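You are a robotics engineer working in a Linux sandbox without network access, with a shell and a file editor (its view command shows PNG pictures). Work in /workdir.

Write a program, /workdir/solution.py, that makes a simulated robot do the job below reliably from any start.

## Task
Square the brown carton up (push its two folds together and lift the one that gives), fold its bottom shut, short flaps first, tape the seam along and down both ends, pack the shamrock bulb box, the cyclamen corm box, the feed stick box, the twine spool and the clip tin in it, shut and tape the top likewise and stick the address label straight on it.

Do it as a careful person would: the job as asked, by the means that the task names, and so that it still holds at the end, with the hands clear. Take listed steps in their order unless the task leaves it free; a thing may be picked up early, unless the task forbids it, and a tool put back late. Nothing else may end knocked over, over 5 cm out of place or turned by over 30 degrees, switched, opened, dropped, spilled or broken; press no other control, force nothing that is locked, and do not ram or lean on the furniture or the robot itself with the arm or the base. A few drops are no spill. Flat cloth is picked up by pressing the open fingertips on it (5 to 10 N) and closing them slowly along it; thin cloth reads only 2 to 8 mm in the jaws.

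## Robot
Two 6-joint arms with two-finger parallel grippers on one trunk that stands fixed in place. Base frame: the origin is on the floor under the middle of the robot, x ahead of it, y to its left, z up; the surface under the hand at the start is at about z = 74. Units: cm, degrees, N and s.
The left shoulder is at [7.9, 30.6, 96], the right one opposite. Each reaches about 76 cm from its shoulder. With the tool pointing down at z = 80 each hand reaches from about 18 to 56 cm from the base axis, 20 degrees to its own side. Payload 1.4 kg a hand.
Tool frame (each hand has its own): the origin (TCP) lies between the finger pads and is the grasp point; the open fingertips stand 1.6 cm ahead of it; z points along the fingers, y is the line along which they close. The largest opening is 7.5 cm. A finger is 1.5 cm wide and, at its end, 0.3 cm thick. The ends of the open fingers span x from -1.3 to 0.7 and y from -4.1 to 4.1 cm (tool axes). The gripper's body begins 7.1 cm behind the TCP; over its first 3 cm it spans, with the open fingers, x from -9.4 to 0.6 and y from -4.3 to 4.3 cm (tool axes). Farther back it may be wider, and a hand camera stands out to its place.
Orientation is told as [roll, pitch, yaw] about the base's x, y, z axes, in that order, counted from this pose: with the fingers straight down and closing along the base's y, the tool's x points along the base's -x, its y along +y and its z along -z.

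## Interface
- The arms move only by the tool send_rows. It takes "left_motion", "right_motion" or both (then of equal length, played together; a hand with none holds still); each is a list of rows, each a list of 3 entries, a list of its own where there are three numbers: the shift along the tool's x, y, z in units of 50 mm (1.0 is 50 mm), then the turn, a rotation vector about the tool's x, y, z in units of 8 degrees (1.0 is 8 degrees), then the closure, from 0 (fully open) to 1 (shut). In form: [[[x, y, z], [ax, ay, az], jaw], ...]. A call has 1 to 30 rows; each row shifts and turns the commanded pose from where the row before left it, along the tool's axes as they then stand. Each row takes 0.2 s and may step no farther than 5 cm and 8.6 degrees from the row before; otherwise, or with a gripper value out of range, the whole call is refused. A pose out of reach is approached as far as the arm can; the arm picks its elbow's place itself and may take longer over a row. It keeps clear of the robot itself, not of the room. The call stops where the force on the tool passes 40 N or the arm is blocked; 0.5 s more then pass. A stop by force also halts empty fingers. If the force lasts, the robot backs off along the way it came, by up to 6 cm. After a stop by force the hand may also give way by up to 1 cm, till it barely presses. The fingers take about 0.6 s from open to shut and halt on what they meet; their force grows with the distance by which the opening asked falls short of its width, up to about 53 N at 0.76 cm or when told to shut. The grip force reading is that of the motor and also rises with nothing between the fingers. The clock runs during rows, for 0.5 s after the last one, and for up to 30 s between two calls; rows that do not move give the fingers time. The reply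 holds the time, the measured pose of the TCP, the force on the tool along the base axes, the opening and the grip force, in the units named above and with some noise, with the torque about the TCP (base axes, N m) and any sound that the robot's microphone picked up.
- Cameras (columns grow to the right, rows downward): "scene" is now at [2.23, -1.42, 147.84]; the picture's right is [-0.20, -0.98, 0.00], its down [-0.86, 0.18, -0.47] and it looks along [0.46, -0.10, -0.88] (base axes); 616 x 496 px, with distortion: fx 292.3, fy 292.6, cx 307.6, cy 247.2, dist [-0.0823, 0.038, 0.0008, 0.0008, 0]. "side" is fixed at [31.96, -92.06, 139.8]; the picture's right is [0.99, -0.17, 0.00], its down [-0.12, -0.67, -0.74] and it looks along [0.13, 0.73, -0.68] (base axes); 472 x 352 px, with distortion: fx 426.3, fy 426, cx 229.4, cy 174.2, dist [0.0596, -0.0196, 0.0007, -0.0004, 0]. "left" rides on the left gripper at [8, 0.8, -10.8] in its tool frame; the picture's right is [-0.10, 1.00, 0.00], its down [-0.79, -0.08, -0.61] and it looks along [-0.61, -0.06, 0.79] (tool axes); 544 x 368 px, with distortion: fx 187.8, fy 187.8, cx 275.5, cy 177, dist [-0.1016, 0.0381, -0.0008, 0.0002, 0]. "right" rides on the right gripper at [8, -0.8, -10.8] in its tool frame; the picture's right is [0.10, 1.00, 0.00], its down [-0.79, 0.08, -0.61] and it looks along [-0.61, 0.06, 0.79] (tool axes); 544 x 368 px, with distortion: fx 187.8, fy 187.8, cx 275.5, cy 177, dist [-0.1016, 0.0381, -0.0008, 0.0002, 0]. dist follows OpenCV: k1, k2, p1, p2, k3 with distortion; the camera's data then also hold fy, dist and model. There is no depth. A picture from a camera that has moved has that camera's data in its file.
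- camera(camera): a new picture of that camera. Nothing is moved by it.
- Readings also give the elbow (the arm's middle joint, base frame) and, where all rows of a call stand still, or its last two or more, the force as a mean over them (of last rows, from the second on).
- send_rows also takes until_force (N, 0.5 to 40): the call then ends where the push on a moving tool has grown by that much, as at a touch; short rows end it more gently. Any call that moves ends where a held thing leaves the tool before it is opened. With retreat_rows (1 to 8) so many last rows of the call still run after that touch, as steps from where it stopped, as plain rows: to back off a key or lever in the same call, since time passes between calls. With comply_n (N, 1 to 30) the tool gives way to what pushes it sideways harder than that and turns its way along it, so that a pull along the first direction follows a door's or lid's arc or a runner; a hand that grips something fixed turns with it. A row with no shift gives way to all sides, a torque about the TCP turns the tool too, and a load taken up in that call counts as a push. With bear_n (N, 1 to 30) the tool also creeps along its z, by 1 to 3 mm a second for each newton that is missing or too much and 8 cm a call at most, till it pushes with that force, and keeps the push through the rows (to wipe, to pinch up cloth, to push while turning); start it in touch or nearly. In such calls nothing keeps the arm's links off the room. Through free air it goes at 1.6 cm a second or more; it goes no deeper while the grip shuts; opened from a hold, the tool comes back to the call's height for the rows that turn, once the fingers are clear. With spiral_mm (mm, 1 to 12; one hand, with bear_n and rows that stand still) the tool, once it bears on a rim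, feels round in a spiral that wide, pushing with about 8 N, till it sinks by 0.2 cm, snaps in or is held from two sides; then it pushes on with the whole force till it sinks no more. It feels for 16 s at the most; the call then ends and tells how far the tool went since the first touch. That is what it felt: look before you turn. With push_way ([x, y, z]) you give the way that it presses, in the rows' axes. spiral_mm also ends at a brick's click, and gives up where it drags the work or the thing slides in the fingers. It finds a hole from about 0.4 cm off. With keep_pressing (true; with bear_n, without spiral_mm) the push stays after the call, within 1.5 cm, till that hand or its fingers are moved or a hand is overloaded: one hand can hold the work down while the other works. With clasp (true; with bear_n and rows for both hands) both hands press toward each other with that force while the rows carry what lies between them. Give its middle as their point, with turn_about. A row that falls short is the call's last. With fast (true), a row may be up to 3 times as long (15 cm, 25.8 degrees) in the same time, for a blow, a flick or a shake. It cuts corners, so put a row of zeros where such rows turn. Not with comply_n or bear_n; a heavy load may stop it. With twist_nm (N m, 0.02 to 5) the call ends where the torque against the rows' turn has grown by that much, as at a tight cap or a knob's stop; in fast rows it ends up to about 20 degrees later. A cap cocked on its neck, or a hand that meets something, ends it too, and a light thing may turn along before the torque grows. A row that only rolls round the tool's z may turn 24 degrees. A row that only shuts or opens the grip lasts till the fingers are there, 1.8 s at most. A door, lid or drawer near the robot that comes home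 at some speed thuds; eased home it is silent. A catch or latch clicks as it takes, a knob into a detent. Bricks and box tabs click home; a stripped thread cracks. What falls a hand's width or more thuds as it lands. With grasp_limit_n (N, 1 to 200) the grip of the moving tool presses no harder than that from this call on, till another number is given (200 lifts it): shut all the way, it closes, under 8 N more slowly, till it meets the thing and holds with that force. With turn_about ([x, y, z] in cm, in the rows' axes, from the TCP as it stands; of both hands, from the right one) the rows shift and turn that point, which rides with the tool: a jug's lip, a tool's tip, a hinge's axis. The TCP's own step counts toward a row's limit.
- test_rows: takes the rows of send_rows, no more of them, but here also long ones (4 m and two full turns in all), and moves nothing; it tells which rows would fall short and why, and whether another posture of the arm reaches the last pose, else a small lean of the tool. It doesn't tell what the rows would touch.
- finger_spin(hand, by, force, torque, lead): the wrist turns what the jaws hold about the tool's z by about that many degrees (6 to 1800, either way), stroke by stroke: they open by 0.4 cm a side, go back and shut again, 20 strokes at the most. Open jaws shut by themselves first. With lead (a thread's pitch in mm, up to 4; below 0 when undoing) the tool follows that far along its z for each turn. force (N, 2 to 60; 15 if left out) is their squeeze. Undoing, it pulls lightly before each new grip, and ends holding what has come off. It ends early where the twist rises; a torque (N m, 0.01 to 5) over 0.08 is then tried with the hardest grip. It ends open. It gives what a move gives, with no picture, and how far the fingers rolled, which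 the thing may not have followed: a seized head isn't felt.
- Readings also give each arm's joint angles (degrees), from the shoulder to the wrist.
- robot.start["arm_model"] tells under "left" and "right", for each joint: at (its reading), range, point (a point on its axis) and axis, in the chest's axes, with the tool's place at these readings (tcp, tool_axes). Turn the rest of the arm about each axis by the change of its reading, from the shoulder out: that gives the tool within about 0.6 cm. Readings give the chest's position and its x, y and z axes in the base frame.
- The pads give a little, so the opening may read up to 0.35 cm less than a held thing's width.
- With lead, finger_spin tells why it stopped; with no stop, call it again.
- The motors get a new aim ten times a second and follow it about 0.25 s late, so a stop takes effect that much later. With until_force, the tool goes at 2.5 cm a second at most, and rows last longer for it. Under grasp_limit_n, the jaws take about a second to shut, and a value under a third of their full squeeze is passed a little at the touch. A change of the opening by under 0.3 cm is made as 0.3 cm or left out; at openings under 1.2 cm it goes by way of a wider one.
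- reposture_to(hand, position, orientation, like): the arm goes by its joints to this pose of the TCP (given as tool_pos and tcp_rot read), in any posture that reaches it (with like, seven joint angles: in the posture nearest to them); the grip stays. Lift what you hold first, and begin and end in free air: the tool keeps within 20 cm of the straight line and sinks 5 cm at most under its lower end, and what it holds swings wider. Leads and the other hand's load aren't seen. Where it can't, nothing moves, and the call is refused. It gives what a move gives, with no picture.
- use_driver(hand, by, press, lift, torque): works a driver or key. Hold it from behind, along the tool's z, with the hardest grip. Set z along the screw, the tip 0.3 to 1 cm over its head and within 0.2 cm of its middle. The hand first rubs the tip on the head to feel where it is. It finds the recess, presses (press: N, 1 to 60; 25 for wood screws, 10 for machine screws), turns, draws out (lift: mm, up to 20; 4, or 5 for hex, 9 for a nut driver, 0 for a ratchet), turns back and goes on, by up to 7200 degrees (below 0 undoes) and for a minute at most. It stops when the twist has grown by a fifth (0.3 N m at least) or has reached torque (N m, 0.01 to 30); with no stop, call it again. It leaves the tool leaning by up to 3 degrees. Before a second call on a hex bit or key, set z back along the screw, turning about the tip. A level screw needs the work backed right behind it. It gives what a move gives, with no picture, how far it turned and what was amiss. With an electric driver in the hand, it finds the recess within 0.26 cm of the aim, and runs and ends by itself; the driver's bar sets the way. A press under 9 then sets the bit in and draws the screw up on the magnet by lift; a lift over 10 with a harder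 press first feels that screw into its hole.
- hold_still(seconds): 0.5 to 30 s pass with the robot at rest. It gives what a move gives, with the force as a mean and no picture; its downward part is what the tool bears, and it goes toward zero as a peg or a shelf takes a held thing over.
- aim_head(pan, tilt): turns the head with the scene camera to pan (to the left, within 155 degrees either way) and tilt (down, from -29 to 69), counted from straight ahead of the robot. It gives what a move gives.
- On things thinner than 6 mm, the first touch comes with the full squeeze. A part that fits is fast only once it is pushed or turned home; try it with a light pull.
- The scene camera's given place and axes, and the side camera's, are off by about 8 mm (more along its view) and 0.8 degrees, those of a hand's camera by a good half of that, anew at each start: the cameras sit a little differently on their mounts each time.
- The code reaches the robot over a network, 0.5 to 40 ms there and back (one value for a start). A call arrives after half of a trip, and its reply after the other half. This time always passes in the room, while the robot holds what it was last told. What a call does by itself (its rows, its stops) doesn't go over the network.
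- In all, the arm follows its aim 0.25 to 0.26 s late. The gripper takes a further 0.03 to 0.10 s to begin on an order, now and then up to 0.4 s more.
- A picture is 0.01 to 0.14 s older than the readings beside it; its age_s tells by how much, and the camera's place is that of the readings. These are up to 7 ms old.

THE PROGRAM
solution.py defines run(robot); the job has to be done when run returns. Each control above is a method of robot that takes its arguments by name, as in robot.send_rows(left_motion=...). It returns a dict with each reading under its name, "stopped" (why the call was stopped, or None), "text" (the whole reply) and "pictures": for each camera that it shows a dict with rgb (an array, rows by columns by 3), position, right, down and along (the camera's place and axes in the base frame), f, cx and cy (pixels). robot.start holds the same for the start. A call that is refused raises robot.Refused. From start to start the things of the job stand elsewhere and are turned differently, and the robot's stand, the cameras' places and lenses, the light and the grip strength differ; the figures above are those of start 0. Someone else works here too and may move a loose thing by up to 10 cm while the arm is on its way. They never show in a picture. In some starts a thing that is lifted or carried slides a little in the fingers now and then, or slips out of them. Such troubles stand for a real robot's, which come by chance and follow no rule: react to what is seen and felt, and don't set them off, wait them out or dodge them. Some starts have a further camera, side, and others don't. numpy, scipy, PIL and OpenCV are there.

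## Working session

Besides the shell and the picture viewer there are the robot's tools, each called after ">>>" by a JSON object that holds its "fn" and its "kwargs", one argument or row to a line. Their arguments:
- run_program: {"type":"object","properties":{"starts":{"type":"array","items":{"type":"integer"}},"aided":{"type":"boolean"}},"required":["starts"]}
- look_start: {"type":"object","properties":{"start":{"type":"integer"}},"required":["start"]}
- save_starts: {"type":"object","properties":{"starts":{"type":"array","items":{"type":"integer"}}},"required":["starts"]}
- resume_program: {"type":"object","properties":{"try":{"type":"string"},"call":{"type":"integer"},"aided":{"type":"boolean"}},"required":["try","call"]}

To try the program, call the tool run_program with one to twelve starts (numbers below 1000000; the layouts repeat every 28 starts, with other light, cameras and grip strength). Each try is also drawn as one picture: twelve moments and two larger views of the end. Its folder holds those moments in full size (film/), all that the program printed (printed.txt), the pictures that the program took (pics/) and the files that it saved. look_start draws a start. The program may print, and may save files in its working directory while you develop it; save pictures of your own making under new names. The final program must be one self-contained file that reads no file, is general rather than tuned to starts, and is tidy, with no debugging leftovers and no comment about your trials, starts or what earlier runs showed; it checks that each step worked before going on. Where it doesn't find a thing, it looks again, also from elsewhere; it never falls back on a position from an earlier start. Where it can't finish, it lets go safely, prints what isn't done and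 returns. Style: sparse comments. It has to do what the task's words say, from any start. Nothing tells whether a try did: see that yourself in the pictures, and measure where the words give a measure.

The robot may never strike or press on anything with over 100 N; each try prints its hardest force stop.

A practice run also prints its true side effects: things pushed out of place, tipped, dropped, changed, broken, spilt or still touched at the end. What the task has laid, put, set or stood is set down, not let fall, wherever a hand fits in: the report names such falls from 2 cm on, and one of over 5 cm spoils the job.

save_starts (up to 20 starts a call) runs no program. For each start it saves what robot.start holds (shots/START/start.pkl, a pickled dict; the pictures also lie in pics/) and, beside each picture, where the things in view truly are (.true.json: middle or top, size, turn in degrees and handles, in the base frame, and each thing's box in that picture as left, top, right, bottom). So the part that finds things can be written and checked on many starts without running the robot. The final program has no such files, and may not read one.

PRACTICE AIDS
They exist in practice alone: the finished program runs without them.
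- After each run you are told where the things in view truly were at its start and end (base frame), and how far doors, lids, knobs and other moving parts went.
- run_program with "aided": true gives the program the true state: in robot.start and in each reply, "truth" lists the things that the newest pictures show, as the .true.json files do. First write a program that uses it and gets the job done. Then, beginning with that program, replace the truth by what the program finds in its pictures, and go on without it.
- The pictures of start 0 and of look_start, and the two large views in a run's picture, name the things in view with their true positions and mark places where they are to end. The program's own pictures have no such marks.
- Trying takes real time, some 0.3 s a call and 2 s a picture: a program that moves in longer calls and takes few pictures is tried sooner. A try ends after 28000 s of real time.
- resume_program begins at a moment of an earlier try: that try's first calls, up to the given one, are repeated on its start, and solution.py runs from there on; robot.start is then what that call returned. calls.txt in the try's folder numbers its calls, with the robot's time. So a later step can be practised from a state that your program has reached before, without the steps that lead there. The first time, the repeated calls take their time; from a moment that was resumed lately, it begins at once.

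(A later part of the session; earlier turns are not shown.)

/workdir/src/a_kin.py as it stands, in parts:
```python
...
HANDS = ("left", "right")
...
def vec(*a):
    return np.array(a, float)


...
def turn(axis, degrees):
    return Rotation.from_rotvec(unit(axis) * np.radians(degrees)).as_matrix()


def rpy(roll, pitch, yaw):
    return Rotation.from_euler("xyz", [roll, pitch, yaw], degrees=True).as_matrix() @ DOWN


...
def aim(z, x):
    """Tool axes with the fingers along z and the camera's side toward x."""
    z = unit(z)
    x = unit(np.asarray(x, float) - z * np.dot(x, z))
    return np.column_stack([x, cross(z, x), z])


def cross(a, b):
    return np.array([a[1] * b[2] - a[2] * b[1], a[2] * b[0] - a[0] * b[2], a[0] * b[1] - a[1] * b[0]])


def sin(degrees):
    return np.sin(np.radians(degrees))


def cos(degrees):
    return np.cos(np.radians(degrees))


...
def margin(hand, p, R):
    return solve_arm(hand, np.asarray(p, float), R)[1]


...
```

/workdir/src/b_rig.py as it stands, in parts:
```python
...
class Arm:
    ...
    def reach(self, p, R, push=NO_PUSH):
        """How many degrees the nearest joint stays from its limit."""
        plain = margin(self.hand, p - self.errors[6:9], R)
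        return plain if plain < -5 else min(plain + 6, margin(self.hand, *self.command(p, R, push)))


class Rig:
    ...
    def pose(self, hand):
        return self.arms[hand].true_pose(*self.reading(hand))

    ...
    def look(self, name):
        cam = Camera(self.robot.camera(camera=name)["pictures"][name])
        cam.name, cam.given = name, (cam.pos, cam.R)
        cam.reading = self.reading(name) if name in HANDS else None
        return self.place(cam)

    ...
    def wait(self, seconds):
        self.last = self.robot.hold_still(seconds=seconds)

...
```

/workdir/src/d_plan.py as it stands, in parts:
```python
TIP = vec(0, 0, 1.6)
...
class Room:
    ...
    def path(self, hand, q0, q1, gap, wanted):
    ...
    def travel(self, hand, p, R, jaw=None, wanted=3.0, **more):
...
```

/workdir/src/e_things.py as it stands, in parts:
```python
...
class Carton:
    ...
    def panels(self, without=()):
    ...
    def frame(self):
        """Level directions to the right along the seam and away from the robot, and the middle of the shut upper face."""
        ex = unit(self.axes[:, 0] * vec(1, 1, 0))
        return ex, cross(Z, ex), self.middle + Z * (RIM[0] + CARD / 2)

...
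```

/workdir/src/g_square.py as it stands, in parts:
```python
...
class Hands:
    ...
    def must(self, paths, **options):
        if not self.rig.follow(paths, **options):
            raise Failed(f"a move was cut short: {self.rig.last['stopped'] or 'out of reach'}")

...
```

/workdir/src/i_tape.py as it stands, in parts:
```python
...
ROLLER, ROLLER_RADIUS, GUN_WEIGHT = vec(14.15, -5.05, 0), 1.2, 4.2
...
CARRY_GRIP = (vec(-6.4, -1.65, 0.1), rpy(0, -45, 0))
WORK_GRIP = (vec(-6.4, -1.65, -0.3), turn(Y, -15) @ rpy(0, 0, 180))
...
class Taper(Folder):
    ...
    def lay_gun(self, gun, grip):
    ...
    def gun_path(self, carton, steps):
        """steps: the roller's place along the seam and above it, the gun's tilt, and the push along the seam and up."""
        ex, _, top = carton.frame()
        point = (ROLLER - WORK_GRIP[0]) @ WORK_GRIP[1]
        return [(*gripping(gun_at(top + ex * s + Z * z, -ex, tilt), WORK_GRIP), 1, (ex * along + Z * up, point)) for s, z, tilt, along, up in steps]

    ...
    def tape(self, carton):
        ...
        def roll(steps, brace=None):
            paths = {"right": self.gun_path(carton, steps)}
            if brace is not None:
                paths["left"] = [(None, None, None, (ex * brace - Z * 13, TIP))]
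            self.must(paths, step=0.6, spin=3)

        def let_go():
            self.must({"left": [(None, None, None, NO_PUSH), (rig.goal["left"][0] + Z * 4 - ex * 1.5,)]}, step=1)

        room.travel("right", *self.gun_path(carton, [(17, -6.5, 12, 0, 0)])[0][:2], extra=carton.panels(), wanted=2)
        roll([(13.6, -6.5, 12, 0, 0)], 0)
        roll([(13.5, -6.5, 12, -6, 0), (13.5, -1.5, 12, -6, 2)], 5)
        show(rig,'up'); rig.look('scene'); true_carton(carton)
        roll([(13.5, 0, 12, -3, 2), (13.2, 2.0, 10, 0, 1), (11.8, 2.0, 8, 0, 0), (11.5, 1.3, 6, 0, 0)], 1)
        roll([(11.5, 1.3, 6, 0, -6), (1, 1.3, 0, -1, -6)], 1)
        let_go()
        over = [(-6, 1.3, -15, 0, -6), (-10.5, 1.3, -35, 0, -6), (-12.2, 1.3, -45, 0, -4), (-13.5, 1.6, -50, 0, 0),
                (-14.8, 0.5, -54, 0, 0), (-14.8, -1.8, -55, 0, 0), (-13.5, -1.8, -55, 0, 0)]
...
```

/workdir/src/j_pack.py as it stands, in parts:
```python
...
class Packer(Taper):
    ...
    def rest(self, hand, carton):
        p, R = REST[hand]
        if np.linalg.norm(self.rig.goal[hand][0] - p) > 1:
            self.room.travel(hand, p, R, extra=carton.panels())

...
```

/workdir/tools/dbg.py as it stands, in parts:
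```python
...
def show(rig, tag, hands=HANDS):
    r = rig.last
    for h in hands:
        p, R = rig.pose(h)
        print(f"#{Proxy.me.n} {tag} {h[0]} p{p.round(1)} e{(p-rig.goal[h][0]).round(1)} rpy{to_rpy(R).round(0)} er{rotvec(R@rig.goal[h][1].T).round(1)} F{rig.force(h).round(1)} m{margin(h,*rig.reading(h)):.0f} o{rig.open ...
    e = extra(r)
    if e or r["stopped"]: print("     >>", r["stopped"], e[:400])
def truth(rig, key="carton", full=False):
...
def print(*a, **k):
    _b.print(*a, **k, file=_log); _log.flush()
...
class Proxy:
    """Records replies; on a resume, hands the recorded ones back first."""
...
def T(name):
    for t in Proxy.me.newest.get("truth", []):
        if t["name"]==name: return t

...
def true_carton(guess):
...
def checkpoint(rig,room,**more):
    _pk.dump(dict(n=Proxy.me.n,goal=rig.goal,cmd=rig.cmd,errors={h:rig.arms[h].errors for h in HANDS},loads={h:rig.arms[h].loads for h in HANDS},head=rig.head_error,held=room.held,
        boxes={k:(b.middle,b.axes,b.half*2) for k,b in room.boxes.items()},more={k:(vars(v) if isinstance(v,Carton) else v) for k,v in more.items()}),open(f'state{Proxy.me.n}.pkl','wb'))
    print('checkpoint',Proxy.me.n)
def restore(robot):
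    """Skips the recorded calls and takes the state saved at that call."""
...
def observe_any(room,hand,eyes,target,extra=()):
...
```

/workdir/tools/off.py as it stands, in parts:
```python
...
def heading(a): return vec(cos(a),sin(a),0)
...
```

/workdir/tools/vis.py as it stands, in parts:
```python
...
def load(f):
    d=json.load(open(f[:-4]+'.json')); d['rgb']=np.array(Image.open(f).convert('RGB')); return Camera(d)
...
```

```bash
cd /workdir; cat tools/dbg.py tools/mk.sh tools/devcal.py; for f in exp/pre1.py exp/e24.py exp/e25.py exp/e26.py exp/e27.py exp/e28.py; do echo "## $f"; cat $f; done
```

```text
# ---- debugging helpers (development only)
import time as _time
np.set_printoptions(precision=2, suppress=True, linewidth=200)
_SKIP = ("_tool_pos","_tcp_rot","_ft_force","_torque","_opening","_gripper_force","_joint angles","_elbow","chest ","head pan","clock","joints allow","mean force","stops so far")
def extra(r):
    return " | ".join(l for l in r["text"].split("\n") if not any(s in l for s in _SKIP))
def show(rig, tag, hands=HANDS):
    r = rig.last
    for h in hands:
        p, R = rig.pose(h)
        print(f"#{Proxy.me.n} {tag} {h[0]} p{p.round(1)} e{(p-rig.goal[h][0]).round(1)} rpy{to_rpy(R).round(0)} er{rotvec(R@rig.goal[h][1].T).round(1)} F{rig.force(h).round(1)} m{margin(h,*rig.reading(h)):.0f} o{rig.opening(h)}")
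    e = extra(r)
    if e or r["stopped"]: print("     >>", r["stopped"], e[:400])
def truth(rig, key="carton", full=False):
    out=[]
    for t in Proxy.me.newest.get("truth", []):
        if key in t["name"]:
            n=t["name"].replace("brown carton","C")
            if full: print("   ", t)
            elif "now" in t: out.append(f"{n.replace(' bottom flap','-B').replace(' top flap','-T')}={t['now']:.0f}")
            else: out.append(f"{n}@{t.get('centre',t.get('top'))} y{t.get('yaw')} t{t.get('tilt')}")
    if out: print("     T:", "; ".join(out))
import builtins as _b
_log = open("log.txt", "w")
def print(*a, **k):
    _b.print(*a, **k, file=_log); _log.flush()
import pickle as _pk, traceback as _tb
class Proxy:
    """Records replies; on a resume, hands the recorded ones back first."""
    def __init__(self, robot, source=None, upto=0):
        self.robot, self.n, self.old, self.upto = robot, 0, [], upto
        self.out = open("rec.pkl", "wb"); self.source=source
        if source:
            with open(source + "/rec.pkl", "rb") as f:
                for _ in range(upto + 1): self.old.append(_pk.load(f))
            self.Refused = robot.Refused if robot else Exception
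            self.start = self.unpack(self.old[0][2]); _pk.dump(self.old[0], self.out)
        else:
            self.Refused = robot.Refused
            self.start = robot.start; _pk.dump(("start", {}, self.pack(robot.start)), self.out)
        Proxy.me = self; self.newest = self.start
    def pack(self, r):
        r = dict(r); r["pictures"] = {k: dict(v, rgb=cv2.imencode(".png", np.ascontiguousarray(v["rgb"]))[1]) for k, v in r.get("pictures", {}).items()}
        return r
    def unpack(self, r):
        r = dict(r); r["pictures"] = {k: dict(v, rgb=cv2.imdecode(v["rgb"], 1)) for k, v in r["pictures"].items()}
        return r
    def __getattr__(self, name):
        def call(**k):
            if self.n < self.upto:
                self.n += 1
                rec = self.old[self.n]
                if rec[0] != name: raise RuntimeError(f"replay differs at {self.n}: {rec[0]} vs {name}")
                for key in k:
                    if key.endswith("motion"):
                        a, b = ([r[0] + r[1] + [r[2]] for r in d.get(key, [])] for d in (k, rec[1]))
                        if np.shape(a) != np.shape(b) or np.abs(np.sum(a, 0) - np.sum(b, 0)).max() > 0.03: print("!! replay rows differ at", self.n)
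                _pk.dump(rec, self.out)
                if self.n == self.upto: print("======== live from", self.n)
                self.newest = self.unpack(rec[2]); return self.newest
            if self.robot is None: raise SystemExit("end of record")
            r = getattr(self.robot, name)(**k)
            self.n += 1
            _pk.dump((name, k, self.pack(r)), self.out); self.out.flush()
            self.newest = r
            return r
        return call

def devcal(rig,start):
    for h in HANDS: rig.arms[h].errors=np.array(DEVCAL[f"{start}{h}"]); rig.sync(h)
def T(name):
    for t in Proxy.me.newest.get("truth", []):
        if t["name"]==name: return t

CAM_AT=vec(8,0,-10.8); CAM_WAY=unit(vec(-.2,0,.98))
def observe(room,hand,eye,target):
    best=None
    for a in range(0,360,10):
        d=unit(target-eye); C=aim(d,turn(d,a)@np.cross(d,Z+vec(.01,0,0))); R=C@aim(CAM_WAY,X).T; p=eye-R@CAM_AT
        m=min(room.rig.arms[hand].reach(p,R),25,room.gap(hand,p,R)*4)
        if best is None or m>best[0]: best=(m,p,R)
    print('observe',best[0]); room.travel(hand,*best[1:])
def room4(rig):
    room=Room(rig)
    room.boxes['table']=Box((65,-15,70),np.eye(3),(70,120,8))
    room.boxes['feeder']=Box((61,14,77.8),np.eye(3),(15,12,7.6))
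    room.boxes['poster']=Box((80,-20,90),np.eye(3),(16,50,34))
    room.boxes['items']=Box((53,27,76),np.eye(3),(38,32,4))
    return room
def report(room,hand,poses,tag=''):
    print(tag,hand,f'cost {room.cost:.1f} margins',[round(room.rig.arms[hand].reach(p,R)) for p,R in poses],'z',poses[0][1][:,2],poses[-1][1][:,2],'x',poses[0][1][:,0],poses[-1][1][:,0])
def poses_of(poses,jaw=None,pushes=None,point=vec(0,0,1.6)):
    return [(p,R,jaw,None if pushes is None else (pushes[i],point)) for i,(p,R) in enumerate(poses)]
def true_carton(guess):
    obs=[];a=guess.shear;fl=guess.flaps.copy();W=('front','right','back','left')
    for t in Proxy.me.newest.get("truth", []):
        w=t['name'].split()
        if t['name']=='brown carton': obs.append((None,0,t['centre']))
        elif 'carton' in w and w[-1]=='wall':
            obs.append((None,W.index(w[2]),t['centre'])); a=180-t['now'] if w[2]=='back' else t['now']
        elif 'carton' in w and w[-1]=='flap':
            e=int(w[3]=='top'); fl[e,W.index(w[2])]=t['now']; obs.append((e,W.index(w[2]),t['pivot']))
    def make(x): return Carton(guess.middle+x[:3],from_rotvec(x[3:6])@guess.axes,a,fl)
    def f(x):
        c=make(x); return np.r_[np.concatenate([(c.wall(i)[0] if e is None else c.flap(e,i)[0])-p for e,i,p in obs]),x*.002]
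    r=least_squares(f,np.zeros(6)); c=make(r.x)
    print(f"     carton {c.middle.round(1)} moved{r.x[:3].round(1)} turned{r.x[3:].round(0)} shear {a:.0f} flaps {fl.round().astype(int).tolist()} ({len(obs)} parts, res {np.abs(r.fun).max():.1f})")
    return c

TABLES={0:(30,-95),4:(30,-75),12:(35,-90)}
def room_true(rig,start):
    room=Room(rig); x,y=TABLES[start]; tr={t['name']:t for t in rig.robot.start['truth']}
    room.boxes['table']=Box((x+35,y+60,70),np.eye(3),(70,120,8))
    room.boxes['poster']=Box((x+50,y+55,90),np.eye(3),(16,60,34))
    for k,t in tr.items():
        if k.endswith(('box','spool','tin')): room.boxes['item '+k]=Box(t['centre'],turn(Z,t['yaw']),t['size'])
    t=tr['address label']; A=turn(Z,t['yaw']); room.boxes['feeder']=Box(vec(*t['centre'][:2],77.8)+A[:,1]*2,A,(12,15,7.6))
    return room

def checkpoint(rig,room,**more):
    _pk.dump(dict(n=Proxy.me.n,goal=rig.goal,cmd=rig.cmd,errors={h:rig.arms[h].errors for h in HANDS},loads={h:rig.arms[h].loads for h in HANDS},head=rig.head_error,held=room.held,
        boxes={k:(b.middle,b.axes,b.half*2) for k,b in room.boxes.items()},more={k:(vars(v) if isinstance(v,Carton) else v) for k,v in more.items()}),open(f'state{Proxy.me.n}.pkl','wb'))
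    print('checkpoint',Proxy.me.n)
def restore(robot):
    """Skips the recorded calls and takes the state saved at that call."""
    px=Proxy.me; d=_pk.load(open(f'{px.source}/state{px.upto}.pkl','rb')); rig=Rig(robot)
    for rec in px.old[1:]:
        _pk.dump(rec,px.out)
        if rec[0]!='camera': rig.last=px.unpack(rec[2])
    px.n=px.upto; px.newest=px.unpack(px.old[-1][2]); print("======== live from",px.n)
    rig.goal,rig.cmd,rig.head_error=d['goal'],d['cmd'],d['head']; room=Room(rig); room.held=d['held']
    for h in HANDS: rig.arms[h].errors,rig.arms[h].loads=d['errors'][h],d['loads'][h]
    room.boxes={k:Box(*v) for k,v in d['boxes'].items()}
    return rig,room,{k:(Carton(**v) if isinstance(v,dict) and 'shear' in v else v) for k,v in d['more'].items()}

def observe_any(room,hand,eyes,target,extra=()):
    best=None
    for eye in eyes:
      for tilt in (vec(-.2,0,.98),vec(.1,0,1),vec(-.2,.4,.9),vec(-.2,-.4,.9)):
        for a in range(0,360,20):
            d=unit(target-eye); C=aim(d,turn(d,a)@np.cross(d,Z+vec(.01,0,0))); R=C@aim(tilt,X).T; p=eye-R@CAM_AT
            m=min(room.rig.arms[hand].reach(p,R),20)
            if m>6: m=min(m,room.gap(hand,p,R,0,extra=extra)*4)
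            if best is None or m>best[0]+.5: best=(m,p,R,eye)
    print('observe',best[0],best[3]); room.travel(hand,*best[1:3],jaw=1,extra=extra)
#!/bin/bash
# usage: mk.sh experiment.py [run_dir call]  -> solution.py = src/* + dbg + experiment (+ replay)
cd /workdir
cat src/*.py tools/devcal.py tools/dbg.py $1 > solution.py
SRC=None; N=0
if [ -n "$2" ]; then SRC="'$(ls -d /workdir/runs/$2*)'"; N=$3; fi
cat >> solution.py <<X

_run = run
def run(robot):
    try: _run(Proxy(robot, $SRC, $N))
    except Exception: print(_tb.format_exc())
X
python3 -m py_compile solution.py
DEVCAL={'0left': [0.74, -0.14, -0.08, 0.13, -1.18, 4.66, -0.1, -0.38, -0.66, 0.1, -0.16, 0.04, 0.49, 0.04, -0.48], '0right': [-0.24, -0.09, -0.05, 3.21, 1.09, 4.21, 1.4, -0.38, -0.34, -0.04, -0.31, 0.0, 0.4, 0.1, -0.29], '4left': [-1.22, -0.39, 0.07, 1.1, 3.86, -0.97, 0.28, -0.12, -0.31, -0.18, -0.82, -0.04, -0.33, 0.07, -0.45], '4right': [-0.16, -0.09, -0.21, -0.3, 0.35, 1.21, -0.42, -0.2, -0.02, -0.04, -0.39, -0.05, 0.31, 0.21, -0.36], '12left': [-0.15, 0.29, 0.38, 1.8, 0.25, -2.92, 0.84, 0.2, -0.23, 0.31, -0.22, 0.02, -0.13, -0.16, 0.46], '12right': [-0.46, 0.0, -0.1, -2.02, 1.99, -1.82, -0.99, -0.22, 0.06, -0.08, -0.42, 0.06, 0.33, -0.37, -0.92]}
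## exp/pre1.py
def heading(a): return vec(cos(a),sin(a),0)
def pre1(robot):
    rig=Rig(robot); devcal(rig,4); room=room_true(rig,4); hands=Hands(rig,room)
    room.boxes['gun']=Box((53,-48,77),turn(Z,10),(26,13,6))
    t=T('brown carton'); flat=lying_carton(t['centre'],heading(t['yaw']),2)
    rig.head(-10,52)
    c=hands.square(flat,8)
    rig.wait(2); rig.look('scene'); c=true_carton(c)
    c=hands.tip_over(c,(44,-14),heading(-82),-90,(-2.5,-1.5))
    rig.wait(2); rig.look('scene'); c=true_carton(c)
    return rig,room,hands,c
## exp/e24.py
def run(robot):
    rig,room,d=restore(robot); c=d['c']; H=Taper(rig,room); H.carton=c
    ex,ey,top=c.frame(); PT=(ROLLER-WORK_GRIP[0])@WORK_GRIP[1]
    def go(steps,Lf=None,step=.6):
        H.must({'right':H.gun_path(c,steps),**({} if Lf is None else {'left':[(None,None,None,(-Z*13+ex*Lf,TIP))]})},step=step,spin=3)
    def pics(tag):
        rig.wait(.5); show(rig,tag); rig.look('scene'); true_carton(c)
        p,R=rig.pose('right'); r=p+R@PT-top; print('     roller',round(r@ex,1),round(r@ey,1),round(r[2],1))
    hold=H.hold_seam(c,-8,12)
    go([(13.6,-5.5,12,0,0)],0); go([(13.5,-5.5,12,-6,0),(13.5,-1.5,12,-6,2)],5); pics('up')
    go([(13.5,0,12,-3,2),(13.2,2.0,10,0,1),(11.8,2.0,8,0,0),(11.5,1.3,6,0,0)],1); pics('on')
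    go([(11.5,1.3,6,0,-6),(0,1.3,0,-2,-6)],2); pics('mid')
    shut=c.folded({0:90,2:90,1:90,3:90})
    H.must({'left':[(None,None,None,NO_PUSH),(hold[-1][0]+Z*4-ex*2,)]},step=1)
    end=[(-6,1.3,-15,0,-6),(-10.5,1.3,-35,0,-6),(-12.2,1.3,-45,0,-4),(-13.5,1.6,-50,0,0),(-14.8,.5,-54,0,0),(-14.8,-1.8,-55,0,0),(-13.5,-1.8,-55,0,0),(-13.5,-1.8,-55,6,0),(-13.5,-6,-55,6,-1)]
    H.hold_aside(shut,H.gun_path(c,[end[0],end[1],end[4],end[8]])); pics('aside'); checkpoint(rig,room,c=shut)
    go(end[:3]); pics('edge'); go(end[3:7]); go(end[7:8],-4); pics('wall'); go(end[8:],-4); pics('down'); checkpoint(rig,room,c=shut)
    go([(-13.5,-6,-42,5,0),(-14,-6,-28,4,0)],-3); pics('cut')
    go([(-14.2,-6,-28,0,0),(-18,-5,-28,0,0),(-19,4,-28,0,0)],0); pics('away')
    H.must({'left':[(None,None,None,NO_PUSH),(rig.goal['left'][0]+Z*4,)]},step=1)
    room.travel('right',*gripping(gun_at(top+ex*17+Z*4-ey*8,-ex,0),WORK_GRIP),extra=shut.panels())
    observe_any(room,'left',[top-ex*a+Z*b+ey*t for a in (26,30) for b in (6,10) for t in (0,-4)],top-ex*12-Z*2,shut.panels())
    rig.look('left'); pics('end'); checkpoint(rig,room,c=shut)
## exp/e25.py
def heading(a): return vec(cos(a),sin(a),0)
def run(robot):
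    rig,room,d=restore(robot); c=d['c']; H=Taper(rig,room); H.carton=c
    G=turn(Z,-112); gun=(vec(43,-48,76.9)-G@CARRY_GRIP[0]*vec(1,1,0),G)
    H.lay_gun(gun,WORK_GRIP); truth(rig,'gun'); rig.look('scene'); c=true_carton(c)
    up=np.sign((c.axes@turn(X,ROLL))[2,1])
    c=H.tip_over(c,(44,-18),heading(-78),ROLL,(up*2.7,0))
    rig.look('scene'); c=true_carton(c)
    c=H.tip_over(c,(41,-18),heading(-80),ROLL,(up*2.7,2.3))
    rig.look('scene'); c=true_carton(c); checkpoint(rig,room,c=c)
ROLL=90
## exp/e26.py
def run(robot):
    rig,room,d=restore(robot); c=d['c']; H=Packer(rig,room); H.carton=c
    items=[]
    for k in list(room.boxes):
        if k.startswith('item '):
            b=room.boxes[k[5:]]=room.boxes.pop(k); items.append(Item(k[5:],b.middle,bearing(b.axes[:,0]),b.half*2))
    c=H.pack(items,c)
    H.rest('right',c); rig.look('scene'); c=true_carton(c); checkpoint(rig,room,c=c)
## exp/e27.py
def run(robot):
    rig,room,d=restore(robot); c=d['c']; H=Packer(rig,room); H.carton=c
    for k in list(room.boxes):
        if k.endswith(('box','spool','tin','gun')): del room.boxes[k]
    gun=(vec(41.9,-54,76.9),turn(Z,-128)); room.boxes.update(gun_boxes(gun))
    c=H.fold_short(c,126); rig.look('scene'); c=true_carton(c)
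    c=H.fold_long(c); rig.look('scene'); c=true_carton(c); checkpoint(rig,room,c=c)
    c=H.tip_over(c,(44,-20),heading(-56),0,(0,0.3),0)
    rig.look('scene'); H.carton=c=true_carton(c); checkpoint(rig,room,c=c)
    c=H.hold_shut(c); show(rig,'hold'); rig.look('scene'); H.carton=c=true_carton(c)
    H.take_gun(gun,WORK_GRIP)
    H.tape(c)
    G=turn(Z,-112); gun=(vec(43,-48,76.9)-G@CARRY_GRIP[0]*vec(1,1,0),G)
    H.lay_gun(gun,WORK_GRIP); H.rest('right',c); H.rest('left',c); rig.look('scene'); c=true_carton(c); truth(rig,'gun'); checkpoint(rig,room,c=c)
## exp/e28.py
def run(robot):
    rig,room,d=restore(robot); c=d['c']; H=Packer(rig,room); H.carton=c
    gun=(vec(41.9,-54,76.9),turn(Z,-128))
    c=H.hold_shut(c); rig.look('scene'); H.carton=c=true_carton(c)
    H.take_gun(gun,WORK_GRIP)
    ex,ey,top=c.frame(); PT=(ROLLER-WORK_GRIP[0])@WORK_GRIP[1]
    def go(steps,Lf=None,step=.6,pic=False):
        H.must({'right':H.gun_path(c,steps),**({} if Lf is None else {'left':[(None,None,None,(-Z*13+ex*Lf,TIP))]})},step=step,spin=3)
        p,R=rig.pose('right'); r=p+R@PT-top; print(Proxy.me.n,'roller',np.array([ex,ey,Z])@r,'F',np.array([ex,ey,Z])@rig.force('right'),rig.last.get('heard'))
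        if pic: rig.look('side')
    room.travel("right", *H.gun_path(c, [(17, -6.5, 12, 0, 0)])[0][:2], extra=c.panels(), wanted=2); checkpoint(rig,room,c=c)
    go([(13.6,-6.5,12,0,0)],0,pic=1)
    for z in (-6.5,-5.7,-5,-4,-3,-1.5): go([(13.5,z,12,-6,0)],5)
    go([(13.5,0,12,-3,2),(13.4,2.5,10,0,1)],1,pic=1); go([(9,2.5,6,0,0)],1,pic=1); go([(9,1.3,6,0,0),(9,1.3,6,0,-6)],1); go([(1,1.3,0,-1,-6)],1,pic=1)
    checkpoint(rig,room,c=c)
```

View /workdir/start0/pics/000_scene.png

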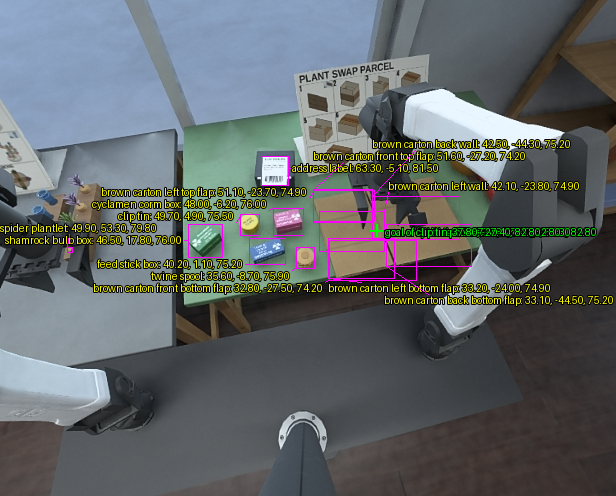

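```bash
cd /workdir; cat tools/last.sh tools/zoom.py tools/sc.sh tools/mont.py tools/vis.py tools/heard.py tools/off.py; tail -22 runs/052_start4/log.txt; ls runs/052_start4; ls shots/4 shots/4/pics; python3 - <<'E'
import json
for t in json.load(open('shots/4/pics/000_scene.true.json')) if isinstance(json.load(open('shots/4/pics/000_scene.true.json')),list) else json.load(open('shots/4/pics/000_scene.true.json'))['things']:
    if 'carton' not in t['name']: print(t)
E
```

```text
#!/bin/bash
cd /workdir; d=$(ls -d runs/* | tail -1); echo $d; awk '/======== live/{n=NR} {a[NR]=$0} END{for(i=n+1;i<=NR;i++)print a[i]}' $d/log.txt | sed 's/C [a-z]*-[BT]=-\?0\(; \|$\)//g; s/C inside@[^;]*;//; s/C back wall=[0-9]*;\?//'
"""zoom.py cam x,y,z half_cm lastN cols px [run]: upright views of a 3D spot -> v/a.png"""
import sys,glob,json,numpy as np,cv2
cam,pt,half,n,cols,px=sys.argv[1],np.array(eval(sys.argv[2]),float),float(sys.argv[3]),int(sys.argv[4]),int(sys.argv[5]),int(sys.argv[6])
run=sorted(glob.glob('/workdir/runs/'+(sys.argv[7] if len(sys.argv)>7 else '')+'*'))[-1]
tiles=[]
for f in sorted(glob.glob(f'{run}/pics/*_{cam}.png'))[-n:]:
    j=json.load(open(f[:-4]+'.json')); j=j.get('camera',j) if not 'position' in j else j
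    pos=np.array(j['position']); R=np.column_stack([j['right'],j['down'],j['along']])
    d=pt-pos; d/=np.linalg.norm(d); r=np.cross(d,[0,0,1.]); r/=np.linalg.norm(r); dn=np.cross(d,r)
    u=np.linspace(-half,half,px); P=pt+u[None,:,None]*r+u[:,None,None]*dn
    K=np.array([[j['f'],0,j['cx']],[0,j.get('fy',j['f']),j['cy']],[0,0,1]])
    uv=cv2.projectPoints(((P-pos)@R).reshape(-1,3),np.zeros(3),np.zeros(3),K,np.array(j.get('dist',[0]*5),float))[0].reshape(px,px,2).astype('f4')
    t=cv2.remap(cv2.imread(f),uv,None,cv2.INTER_CUBIC); cv2.putText(t,f.split('/')[-1][:3],(2,12),0,.4,(0,255,255)); tiles.append(t)
tiles+=[0*tiles[0]]*(-len(tiles)%cols)
cv2.imwrite('/workdir/v/a.png',np.vstack([np.hstack(tiles[i:i+cols]) for i in range(0,len(tiles),cols)]))
#!/bin/bash
# sc.sh cols scale crop [cam] [last n]
cd /workdir; R=$(ls -d runs/* | tail -1)/pics; python3 tools/mont.py v/a.png $1 $2 crop=$3 $(ls $R/*${4:-scene}.png | grep -v /000_ | tail -${5:-99})
import sys,glob
from PIL import Image, ImageDraw
# mont.py out cols scale [crop=l,t,r,b] files...
out,cols,scale=sys.argv[1],int(sys.argv[2]),float(sys.argv[3]); fs=sys.argv[4:]; crop=None
ims=[]
for f in fs:
    if f.startswith('crop='):
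        crop=tuple(map(int,f[5:].split(','))) if f[5:] else None; continue
    im=Image.open(f).convert('RGB')
    if crop: im=im.crop(crop)
    im=im.resize((int(im.width*scale),int(im.height*scale)),Image.LANCZOS)
    ImageDraw.Draw(im).text((3,3),f.split('/')[-1][:-4],fill=(255,255,0)); ims.append(im)
w=max(i.width for i in ims);h=max(i.height for i in ims)
W=Image.new('RGB',(w*min(cols,len(ims)),h*((len(ims)+cols-1)//cols)))
for k,i in enumerate(ims): W.paste(i,((k%cols)*w,(k//cols)*h))
W.save(out)
import json,sys,glob,pickle
import numpy as np, cv2
from PIL import Image, ImageDraw
for _f in sorted(glob.glob('/workdir/src/*.py')): exec(open(_f).read())
np.set_printoptions(precision=2,suppress=True,linewidth=200)
def load(f):
    d=json.load(open(f[:-4]+'.json')); d['rgb']=np.array(Image.open(f).convert('RGB')); return Camera(d)
def tri(obs):
    A=np.zeros((3,3));b=np.zeros(3)
    for c,px in obs:
        d=unit(c.rays(np.array(px,float))); M=np.eye(3)-np.outer(d,d); A+=M;b+=M@c.pos
    p=np.linalg.solve(A,b)
    return p,[np.round(c.project(p)-px,1) for c,px in obs]
def ortho(c,o,ex,ey,w,h,res=0.1):
    u,v=np.meshgrid(np.arange(0,w,res),np.arange(0,h,res))
    px=c.project(o+u[...,None]*ex+v[...,None]*ey).astype(np.float32)
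    return cv2.remap(c.rgb,px[...,0],px[...,1],cv2.INTER_CUBIC)
def records(run):
    out=[]
    with open(glob.glob(f'/workdir/runs/{run}*')[0]+'/rec.pkl','rb') as f:
        while True:
            try: out.append(pickle.load(f))
            except EOFError: break
    return out
def cam_of(rec,name=None):
    P=rec[2]['pictures']; d=dict(P[name] if name else list(P.values())[0]); d['rgb']=cv2.imdecode(d['rgb'],1); return Camera(d)
def thing(rec,name):
    for t in rec[2].get('truth',[]):
        if t['name']==name: return t
def pose_of(rec,h): return np.array(rec[2][h+'_tool_pos']),rpy(*rec[2][h+'_tcp_rot'])
exec(open('/workdir/tools/vis.py').read())
SK=("_tool_pos","_tcp_rot","_ft_force","_torque","_opening","_gripper_force","_joint angles","_elbow","chest ","head pan","clock","joints allow","mean force","stops so far")
run=sys.argv[1]; first=int(sys.argv[2]) if len(sys.argv)>2 else 0
for i,r in enumerate(records(run)):
    if r[0] in('send_rows','hold_still') and i>first:
        e=[l for l in r[2]['text'].split('\n') if l and not any(s in l for s in SK)]
        if e: print(i,'; '.join(e)[:150],end=' | ')
print()
"""Offline access to src: from off import *"""
import glob,pickle,sys,numpy as np
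exec(''.join(open(f).read() for f in sorted(glob.glob('/workdir/src/*.py'))))
np.set_printoptions(precision=2, suppress=True, linewidth=200)
def report(*a,**k): pass
def heading(a): return vec(cos(a),sin(a),0)
class FakeRobot:
    def __init__(s,n=4): s.start=pickle.load(open(f'/workdir/shots/{n}/start.pkl','rb'))
======== live from 315
flap0 right cost 0.2 margins [15, 15, 15, 15, 15, 15] z [ 0.09  0.54 -0.84] [-0.07  0.56 -0.83] x [-0.94 -0.23 -0.24] [-0.93 -0.34 -0.14]
hold left cost 0.0 margins [21, 23, 26, 29, 31, 33] z [ 0.23 -0.35 -0.91] [ 0.23 -0.35 -0.91] x [-0.49  0.76 -0.42] [-0.49  0.76 -0.42]
     carton [ 43.  -20.7  79.2] moved[-1.3 -0.8 -0. ] turned[ 0.  0. -6.] shear 90 flaps [[90, 90, 90, 90], [90, 90, 88, 90]] (10 parts, res 0.1)
checkpoint 327
328 roller [14.   -0.13 -6.93] F [ 3.22  0.39 -3.5 ] None
330 roller [13.33 -0.15 -6.54] F [ 8.01  0.56 -3.5 ] rip
331 roller [13.31 -0.25 -6.28] F [ 5.68  0.83 -5.9 ] None
332 roller [13.31 -0.25 -5.58] F [ 5.68 -0.06 -5.5 ] rip
333 roller [13.31 -0.28 -4.65] F [ 6.75  0.29 -6.2 ] None
334 roller [13.31 -0.27 -3.66] F [ 6.    1.68 -6.7 ] snap, rip
335 roller [13.27 -0.32 -2.11] F [ 9.26  1.94 -4.9 ] rip
336 roller [13.53  0.25  2.49] F [-1.7  -1.38 -7.3 ] rip
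338 roller [9.1  0.01 2.32] F [ 4.12  2.63 -2.6 ] None
340 roller [9.44 0.16 1.56] F [-0.32 -1.74  0.5 ] rip
341 roller [0.51 0.33 1.63] F [2.02 1.11 5.  ] rip, rip
checkpoint 342
calls.txt
film
film.png
log.txt
pics
printed.txt
rec.pkl
solution.py
state327.pkl
state342.pkl
shots/4:
pics
start.pkl

shots/4/pics:
000_left.json
000_left.png
000_left.true.json
000_right.json
000_right.png
000_right.true.json
000_scene.json
000_scene.png
000_scene.true.json
000_side.json
000_side.png
000_side.true.json
{'name': 'shamrock bulb box', 'centre': [50.2, 33.1, 76.0], 'size': [7.5, 4.8, 4.0], 'yaw': 86.0, 'tilt': 0, 'foot_top_z': [74.0, 78.0], 'box': [177, 195, 206, 215]}
{'name': 'cyclamen corm box', 'centre': [58.4, 27.0, 76.0], 'size': [7.5, 4.8, 4.0], 'yaw': 121.0, 'tilt': 0, 'foot_top_z': [74.0, 78.0], 'box': [198, 169, 228, 196]}
{'name': 'feed stick box', 'centre': [41.2, 25.3, 75.2], 'size': [9.0, 4.2, 2.4], 'yaw': 130.0, 'tilt': 0, 'foot_top_z': [74.0, 76.4], 'box': [199, 214, 232, 245]}
{'name': 'twine spool', 'centre': [69.4, 27.5, 75.9], 'size': [4.8, 4.8, 3.8], 'yaw': 145.0, 'tilt': 0, 'foot_top_z': [74.0, 77.8], 'box': [204, 149, 222, 166]}
{'name': 'clip tin', 'centre': [39.6, 13.8, 75.5], 'size': [5.4, 5.4, 3.0], 'yaw': -174.0, 'tilt': 0, 'foot_top_z': [74.0, 77.0], 'box': [243, 220, 263, 240]}
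{'name': 'address label', 'centre': [59.0, 14.0, 81.5], 'size': [7.6, 11.4, 0.0], 'yaw': -90.0, 'tilt': 0, 'foot_top_z': [81.4, 81.6], 'box': [236, 151, 261, 182]}
{'name': 'spider plantlet', 'centre': [49.9, 73.3, 79.8], 'size': [4.5, 4.8, 10.3], 'yaw': 90.0, 'tilt': 0, 'foot_top_z': [74.7, 85.0]}
```

```bash
cd /workdir; python3 - <<'E'
s=open('src/i_tape.py').read()
a=s.index('        room.travel("right", *self.gun_path(carton, [(17')
b=s.index('        let_go()\n        over')
s=s[:a]+'''        room.travel("right", *self.gun_path(carton, [(17, -5, 12, 0, 0)])[0][:2], extra=carton.panels(), wanted=2)
        roll([(13.6, -5, 12, 0, 0)], 0)
        roll([(13.5, -5, 12, -6, 0), (13.5, -1.5, 12, -6, 2)], 5)
        roll([(13.5, 0, 12, -3, 2), (13.4, 2.5, 10, 0, 1), (10, 2.5, 6, 0, 0), (10, 1.3, 6, 0, 0)], 1)
        roll([(10, 1.3, 6, 0, -6), (1, 1.3, 0, -1, -6)], 1)
'''+s[b:]
s=s.replace('''            self.must(paths, step=0.6, spin=3)
''','''            self.must(paths, step=0.6, spin=3)
            p,R=rig.pose('right'); print(Proxy.me.n,'roller',np.array([ex,ey,Z])@(p+R@(ROLLER-WORK_GRIP[0])@WORK_GRIP[1]*0+R@((ROLLER-WORK_GRIP[0])@WORK_GRIP[1])-top),rig.last.get('heard'))
''').replace("p+R@(ROLLER-WORK_GRIP[0])@WORK_GRIP[1]*0+R@","p+R@")
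open('src/i_tape.py','w').write(s)
E
cat > exp/e29.py <<'E'
def run(robot):
    rig,room,d=restore(robot); c=d['c']; H=Packer(rig,room); H.carton=c
    ex,ey,top=c.frame()
    H.tape(c); rig.look('side')
    G=turn(Z,-112); gun=(vec(43,-48,76.9)-G@CARRY_GRIP[0]*vec(1,1,0),G)
    H.lay_gun(gun,WORK_GRIP); H.rest('right',c); rig.look('scene'); c=true_carton(c); truth(rig,'gun')
    observe_any(room,'left',[top-ex*a+Z*b+ey*t for a in (26,30) for b in (6,10) for t in (0,-4)],top-ex*12-Z*2,c.panels())
    rig.look('left'); H.rest('left',c); rig.look('scene'); rig.look('side'); checkpoint(rig,room,c=c)
E
tools/mk.sh exp/e29.py 052 327
```

```text
(no output)
```

>>> {"fn": "resume_program", "kwargs": {
  "try": "052_start4",
  "call": 327,
  "aided": true
}}

```text
start 4: the program ran to its end; ended at 894 s after 30 calls; force stops 0; side effects: feed stick box was let fall 2 cm into its place; picture: runs/053_start4/film.png
truly, at the start (base frame, cm): brown carton middle [49.5, -6.5, 74.2], turned -90.0 degrees; shamrock bulb box middle [50.2, 33.1, 76.0], turned 86.0 degrees; brown carton inside top [45.0, -6.5, 82.8], turned -90.0 degrees; cyclamen corm box middle [58.4, 27.0, 76.0], turned 121.0 degrees; feed stick box middle [41.2, 25.3, 75.2], turned 130.0 degrees; twine spool middle [69.4, 27.5, 75.9], turned 145.0 degrees; clip tin middle [39.6, 13.8, 75.5], turned -174.0 degrees; address label middle [59.0, 14.0, 81.5], turned -90.0 degrees; brown carton front bottom flap middle [40.1, -6.5, 74.2], turned to 0.0 degrees (shut 90.0, open 0.0); brown carton left bottom flap middle [40.5, -3.0, 74.9], turned to 0.0 degrees (shut 90.0, open 0.0); brown carton back bottom flap middle [40.1, -23.5, 75.2], turned to 0.0 degrees (shut 90.0, open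 0.0); brown carton left wall middle [49.5, -3.0, 74.9], turned to 2.0 degrees (shut 90.0, open 0.0); brown carton right bottom flap middle [40.5, -27.0, 74.5], turned to -0.0 degrees (shut 90.0, open 0.0); brown carton back wall middle [49.5, -23.5, 75.2], turned to 178.0 degrees (shut 90.0, open 0.0); spider plantlet middle [49.9, 73.3, 79.8], turned 90.0 degrees; brown carton right wall middle [49.5, -27.0, 74.5], turned to 2.0 degrees (shut 90.0, open 0.0)
truly, at the end (base frame, cm): brown carton middle [50.8, -16.8, 79.2], turned -63.0 degrees; address label middle [59.0, 14.0, 81.5], turned -90.0 degrees; brown carton right top flap middle [46.6, -27.7, 83.9], turned to 90.0 degrees (shut 90.0, open 0.0); brown carton back top flap middle [39.2, -22.7, 84.3], turned to 90.2 degrees (shut 90.0, open 0.0); brown carton back wall middle [35.3, -24.7, 79.2], turned to 90.1 degrees (shut 90.0, open 0.0); brown carton right wall middle [48.6, -31.6, 79.2], turned to 89.9 degrees (shut 90.0, open 0.0); red tape gun middle [42.1, -54.7, 76.9], turned -113.0 degrees; brown carton front top flap middle [47.0, -18.7, 84.3], turned to 90.3 degrees (shut 90.0, open 0.0); brown carton left top flap middle [39.5, -13.7, 83.9], turned to 90.0 degrees (shut 90.0, open 0.0); brown carton left wall middle [37.5, -9.9, 79.2], turned to 89.9 degrees (shut 90.0, open 0.0); spider plantlet middle [49.9, 73.3, 79.8], turned 90.0 degrees
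truly, parts that move: brown carton front bottom flap turns from 90 (shut) to 0 (open) degrees: 0 at the start, 0 to 90 on the way, 90 at the end; brown carton left bottom flap turns from 90 (shut) to 0 (open) degrees: 0 at the start, 0 to 89.7 on the way, 89.7 at the end; brown carton back bottom flap turns from 90 (shut) to 0 (open) degrees: 0 at the start, 0 to 90 on the way, 90 at the end; brown carton left wall turns from 90 (shut) to 0 (open) degrees: 2 at the start, 2 to 89.9 on the way, 89.9 at the end; brown carton right bottom flap turns from 90 (shut) to 0 (open) degrees: -0 at the start, -0 to 89.7 on the way, 89.7 at the end; brown carton back wall turns from 90 (shut) to 0 (open) degrees: 178 at the start, 90.1 to 178 on the way, 90.1 at the end; brown carton right wall turns from 90 (shut) to 0 (open) degrees: 2 at the start, 2 to 89.9 on the way, 89.9 at the end; brown carton right top flap turns from 90 (shut) to 0 (open) degrees: 85.8 at the start, 85.8 to 90 on the way, 90 at the end
```

```bash
cd /workdir; tools/last.sh; ls runs/053_start4/pics; P=runs/053_start4/pics; python3 tools/zoom.py left 37.5,-10,81 9 1 1 330; cp v/a.png v/b.png; python3 tools/zoom.py side 45,-24,81 16 1 1 330; cp v/a.png v/c.png; python3 tools/zoom.py scene 43,-20,84 16 1 1 330; python3 tools/mont.py v/m.png 3 1 v/b.png v/c.png v/a.png
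```

```text
runs/053_start4
329 roller [14.03 -0.12 -5.37] None
330 roller [13.28  0.09 -1.54] rip, snap, rip
331 roller [10.42  0.49  1.78] rip
332 roller [0.65 0.42 1.62] rip, rip, rip
aside left cost 0.1 margins [30] z [-0.19 -0.83 -0.53] [-0.19 -0.83 -0.53] x [-0.9   0.36 -0.25] [-0.9   0.36 -0.25]
338 roller [-14.04   0.03  -2.39] rip
339 roller [-13.58   0.09  -6.53] rip, snap, rip
#339 down l p[45.1 -8.5 85.2] e[-0.2  0.4 -0.2] rpy[-56. -13. -22.] er[0.8 0.9 0.6] F[ 0.4 -3.  12.5] m31 o0.0
#339 down r p[30.5  4.7 92.7] e[-0.1 -0.1  0.3] rpy[-81. -34.  99.] er[ 0.9 -0.6 -0.2] F[-2.7  3.   0.2] m26 o2.17
     >> None heard: rip, snap, rip
     carton [ 43.  -20.7  79.2] moved[ 0. -0.  0.] turned[-0.  0. -0.] shear 90 flaps [[90, 90, 90, 90], [90, 90, 90, 90]] (12 parts, res 0.1)
341 roller [-14.56   1.68  -5.16] None
342 roller [-18.91   0.08   3.37] snap
     carton [ 43.  -20.8  79.2] moved[ 0.  -0.1  0. ] turned[-0. -0.  0.] shear 90 flaps [[90, 90, 90, 90], [90, 90, 90, 90]] (10 parts, res 0.1)
     T: red tape gun@[42.1, -54.7, 76.9] y-113.0 t0
observe 19.676374292747454 [31.33  2.52 90.49]
checkpoint 357
402_scene.json
402_scene.png
406_side.json
406_side.png
414_scene.json
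414_scene.png
416_left.json
416_left.png
418_scene.json
418_scene.png
419_side.json
419_side.png
```

View /workdir/v/m.png

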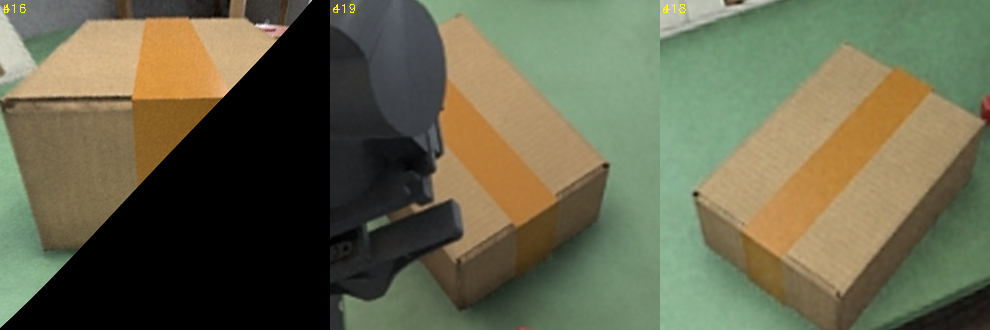

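```bash
cd /workdir; python3 tools/zoom.py scene 80,-15,90 22 1 1 560; cp v/a.png v/b.png; python3 tools/zoom.py scene 59,14,80 12 1 1 280; cp v/a.png v/c.png;  python3 tools/zoom.py side 59,14,80 12 1 1 280; python3 - <<'E'
import cv2,numpy as np
a,b,c=[cv2.imread(f'/workdir/v/{k}.png') for k in 'abc']
cv2.imwrite('/workdir/v/m.png',np.hstack([b,np.vstack([c,a])]))
E
grep -h -o '"name": "[^"]*"' runs/009_start4/pics/*.true.json 2>/dev/null | sort | uniq -c | head -30
```

```text
(no output)
```

View /workdir/v/m.png

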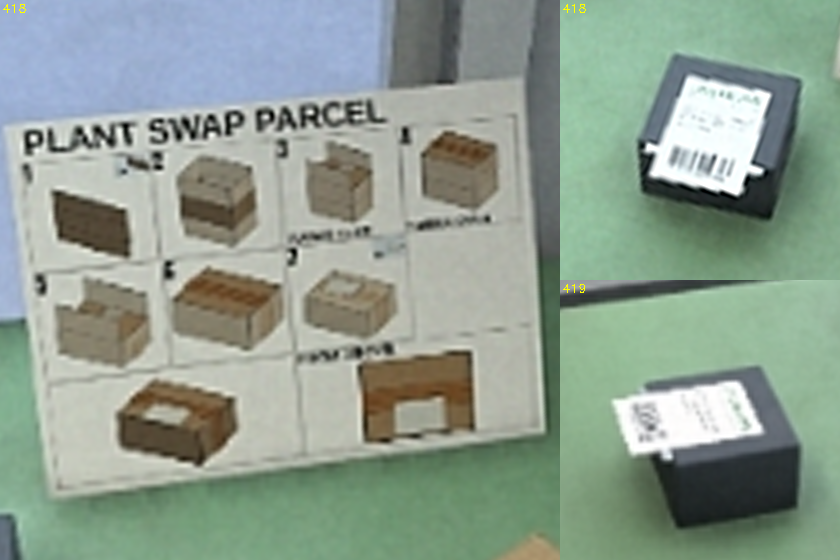

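```bash
cd /workdir; cat > /tmp/l1.py <<'E'
import sys; sys.path.insert(0,'/workdir/tools')
from off import *
for n in range(28):
    st=pickle.load(open(f'/workdir/shots/{n}/start.pkl','rb'))
    import json
    tr={}
    for cam in('scene','side','left','right'):
        try: d=json.load(open(f'/workdir/shots/{n}/pics/000_{cam}.true.json'))
        except Exception: continue
        for t in (d if isinstance(d,list) else d['things']): tr[t['name']]=t
    t=tr.get('address label')
    if not t: print(n,'none'); continue
    way=heading(t['yaw']+90); tip=np.array(t['centre'])-way*5.7+way*1.5
    out=[]
    for h in HANDS:
        best=[]
        for dip in (0,15):
            m=max(margin(h,tip-R@TIP,R) for sg in(1,-1) for R in [aim(way*cos(dip)-Z*sin(dip),cross(Z,way)*sg)])
            best.append(round(m))
        out.append(best)
    print(n,t['centre'][:2],t['yaw'],out,'carton',tr['brown carton']['centre'][:2],tr['brown carton']['yaw'])
E
python3 /tmp/l1.py
```

```text
0 [63.3, -5.1] -101.0 [[18, 38], [19, 37]] carton [42.2, -27.3] -89.0Traceback (most recent call last):
  File "/tmp/l1.py", line 21, in <module>
    print(n,t['centre'][:2],t['yaw'],out,'carton',tr['brown carton']['centre'][:2],tr['brown carton']['yaw'])
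                                                  ~~^^^^^^^^^^^^^^^^
KeyError: 'brown carton'
```

```bash
cd /workdir; cat tools/layouts.py; sed -i "s/,'carton',tr.*$/)/" /tmp/l1.py; python3 /tmp/l1.py
```

```text
import json,glob,numpy as np
def layout(n):
    d={}
    for f in sorted(glob.glob(f'/workdir/shots/{n}/pics/*.true.json')):
        j=json.load(open(f))
        for t in (j if isinstance(j,list) else j.get('things',j)):
            d.setdefault(t['name'],t)
    return d
0 [63.3, -5.1] -101.0 [[18, 38], [19, 37]]
1 [54.6, 17.4] -67.0 [[-4, 29], [21, 38]]
2 [67.8, -2.4] -113.0 [[16, 31], [23, 3]]
3 [64.7, 3.5] -85.0 [[19, 43], [22, 40]]
4 [59.0, 14.0] -90.0 [[-9, 20], [20, 24]]
5 [59.0, 14.0] -90.0 [[-9, 20], [20, 24]]
6 [57.8, -2.8] -85.0 [[18, 34], [2, 30]]
7 [64.0, 4.0] -90.0 [[13, 40], [26, 43]]
8 [60.2, 8.6] -95.0 [[-3, 24], [28, 32]]
9 [53.4, 9.4] -98.0 [[-17, 12], [19, 24]]
10 [54.1, -1.2] -84.0 [[11, 31], [-2, 29]]
11 [53.1, 8.0] -84.0 [[-5, 31], [13, 38]]
12 [62.0, 4.5] -87.0 [[11, 41], [21, 43]]
13 [59.0, -6.0] -90.0 [[22, 38], [2, 32]]
14 [59.0, 14.0] -90.0 [[-9, 20], [20, 24]]
15 [58.3, 9.4] -90.0 [[-4, 25], [28, 36]]
16 [54.0, 4.0] -90.0 [[-2, 31], [12, 35]]
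17 [55.5, -0.6] -92.0 [[6, 38], [7, 37]]
18 [62.4, 5.9] -81.0 [[14, 39], [20, 40]]
19 [64.0, 7.5] -94.0 [[6, 32], [25, 30]]
20 [54.7, -6.9] -94.0 [[15, 38], [-3, 31]]
21 [61.2, 5.9] -97.0 [[1, 28], [28, 32]]
22 [54.0, -1.0] -90.0 [[6, 37], [3, 36]]
23 [56.1, 13.2] -105.0 [[-21, 6], [14, -12]]
24 [52.7, 3.1] -112.0 [[-17, 10], [8, 16]]
25 [55.4, 5.4] -101.0 [[-10, 18], [20, 25]]
26 [54.0, 9.0] -90.0 [[-10, 22], [21, 32]]
27 [59.9, 4.5] -92.0 [[4, 33], [22, 38]]
```

```bash
cd /workdir; cat > exp/e30.py <<'E'
def run(robot):
    rig,room,d=restore(robot); c=d['c']; H=Packer(rig,room); H.carton=c
    ex,ey,top=c.frame()
    room.travel('right',vec(25,-55,100),rpy(0,-25,-30),extra=c.panels())
    way=X; edge=vec(59-5.7,14,81.5); dip=12
    Rs=[aim(way*cos(dip)-Z*sin(dip),cross(Z,way)*sg) for sg in (1,-1)]
    print([rig.arms['left'].reach(edge,R) for R in Rs])
    R=max(Rs,key=lambda R:rig.arms['left'].reach(edge,R)); p=edge+way*1.8-R@TIP
    room.travel('left',p-way*5,R,0.55,extra=c.panels(),wanted=2)
    def pics(tag):
        show(rig,tag,['left']); rig.look('scene'); print('    ',T('address label')); rig.look('side'); rig.look('left')
    pics('before')
    H.must({'left':[(p,),()]},step=1); H.must({'left':[(p,R,1)]},grasp_limit_n=200); pics('pinch')
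    checkpoint(rig,room,c=c)
    H.must({'left':[(p-way*3+Z*.3,)]},step=.5); pics('3')
    H.must({'left':[(p-way*10+Z*1.5,)]},step=.6); pics('10')
    H.must({'left':[(p-way*10+Z*14,)]},step=1); rig.wait(1); pics('up')
    checkpoint(rig,room,c=c)
E
tools/mk.sh exp/e30.py 053 357
```

```text
(no output)
```

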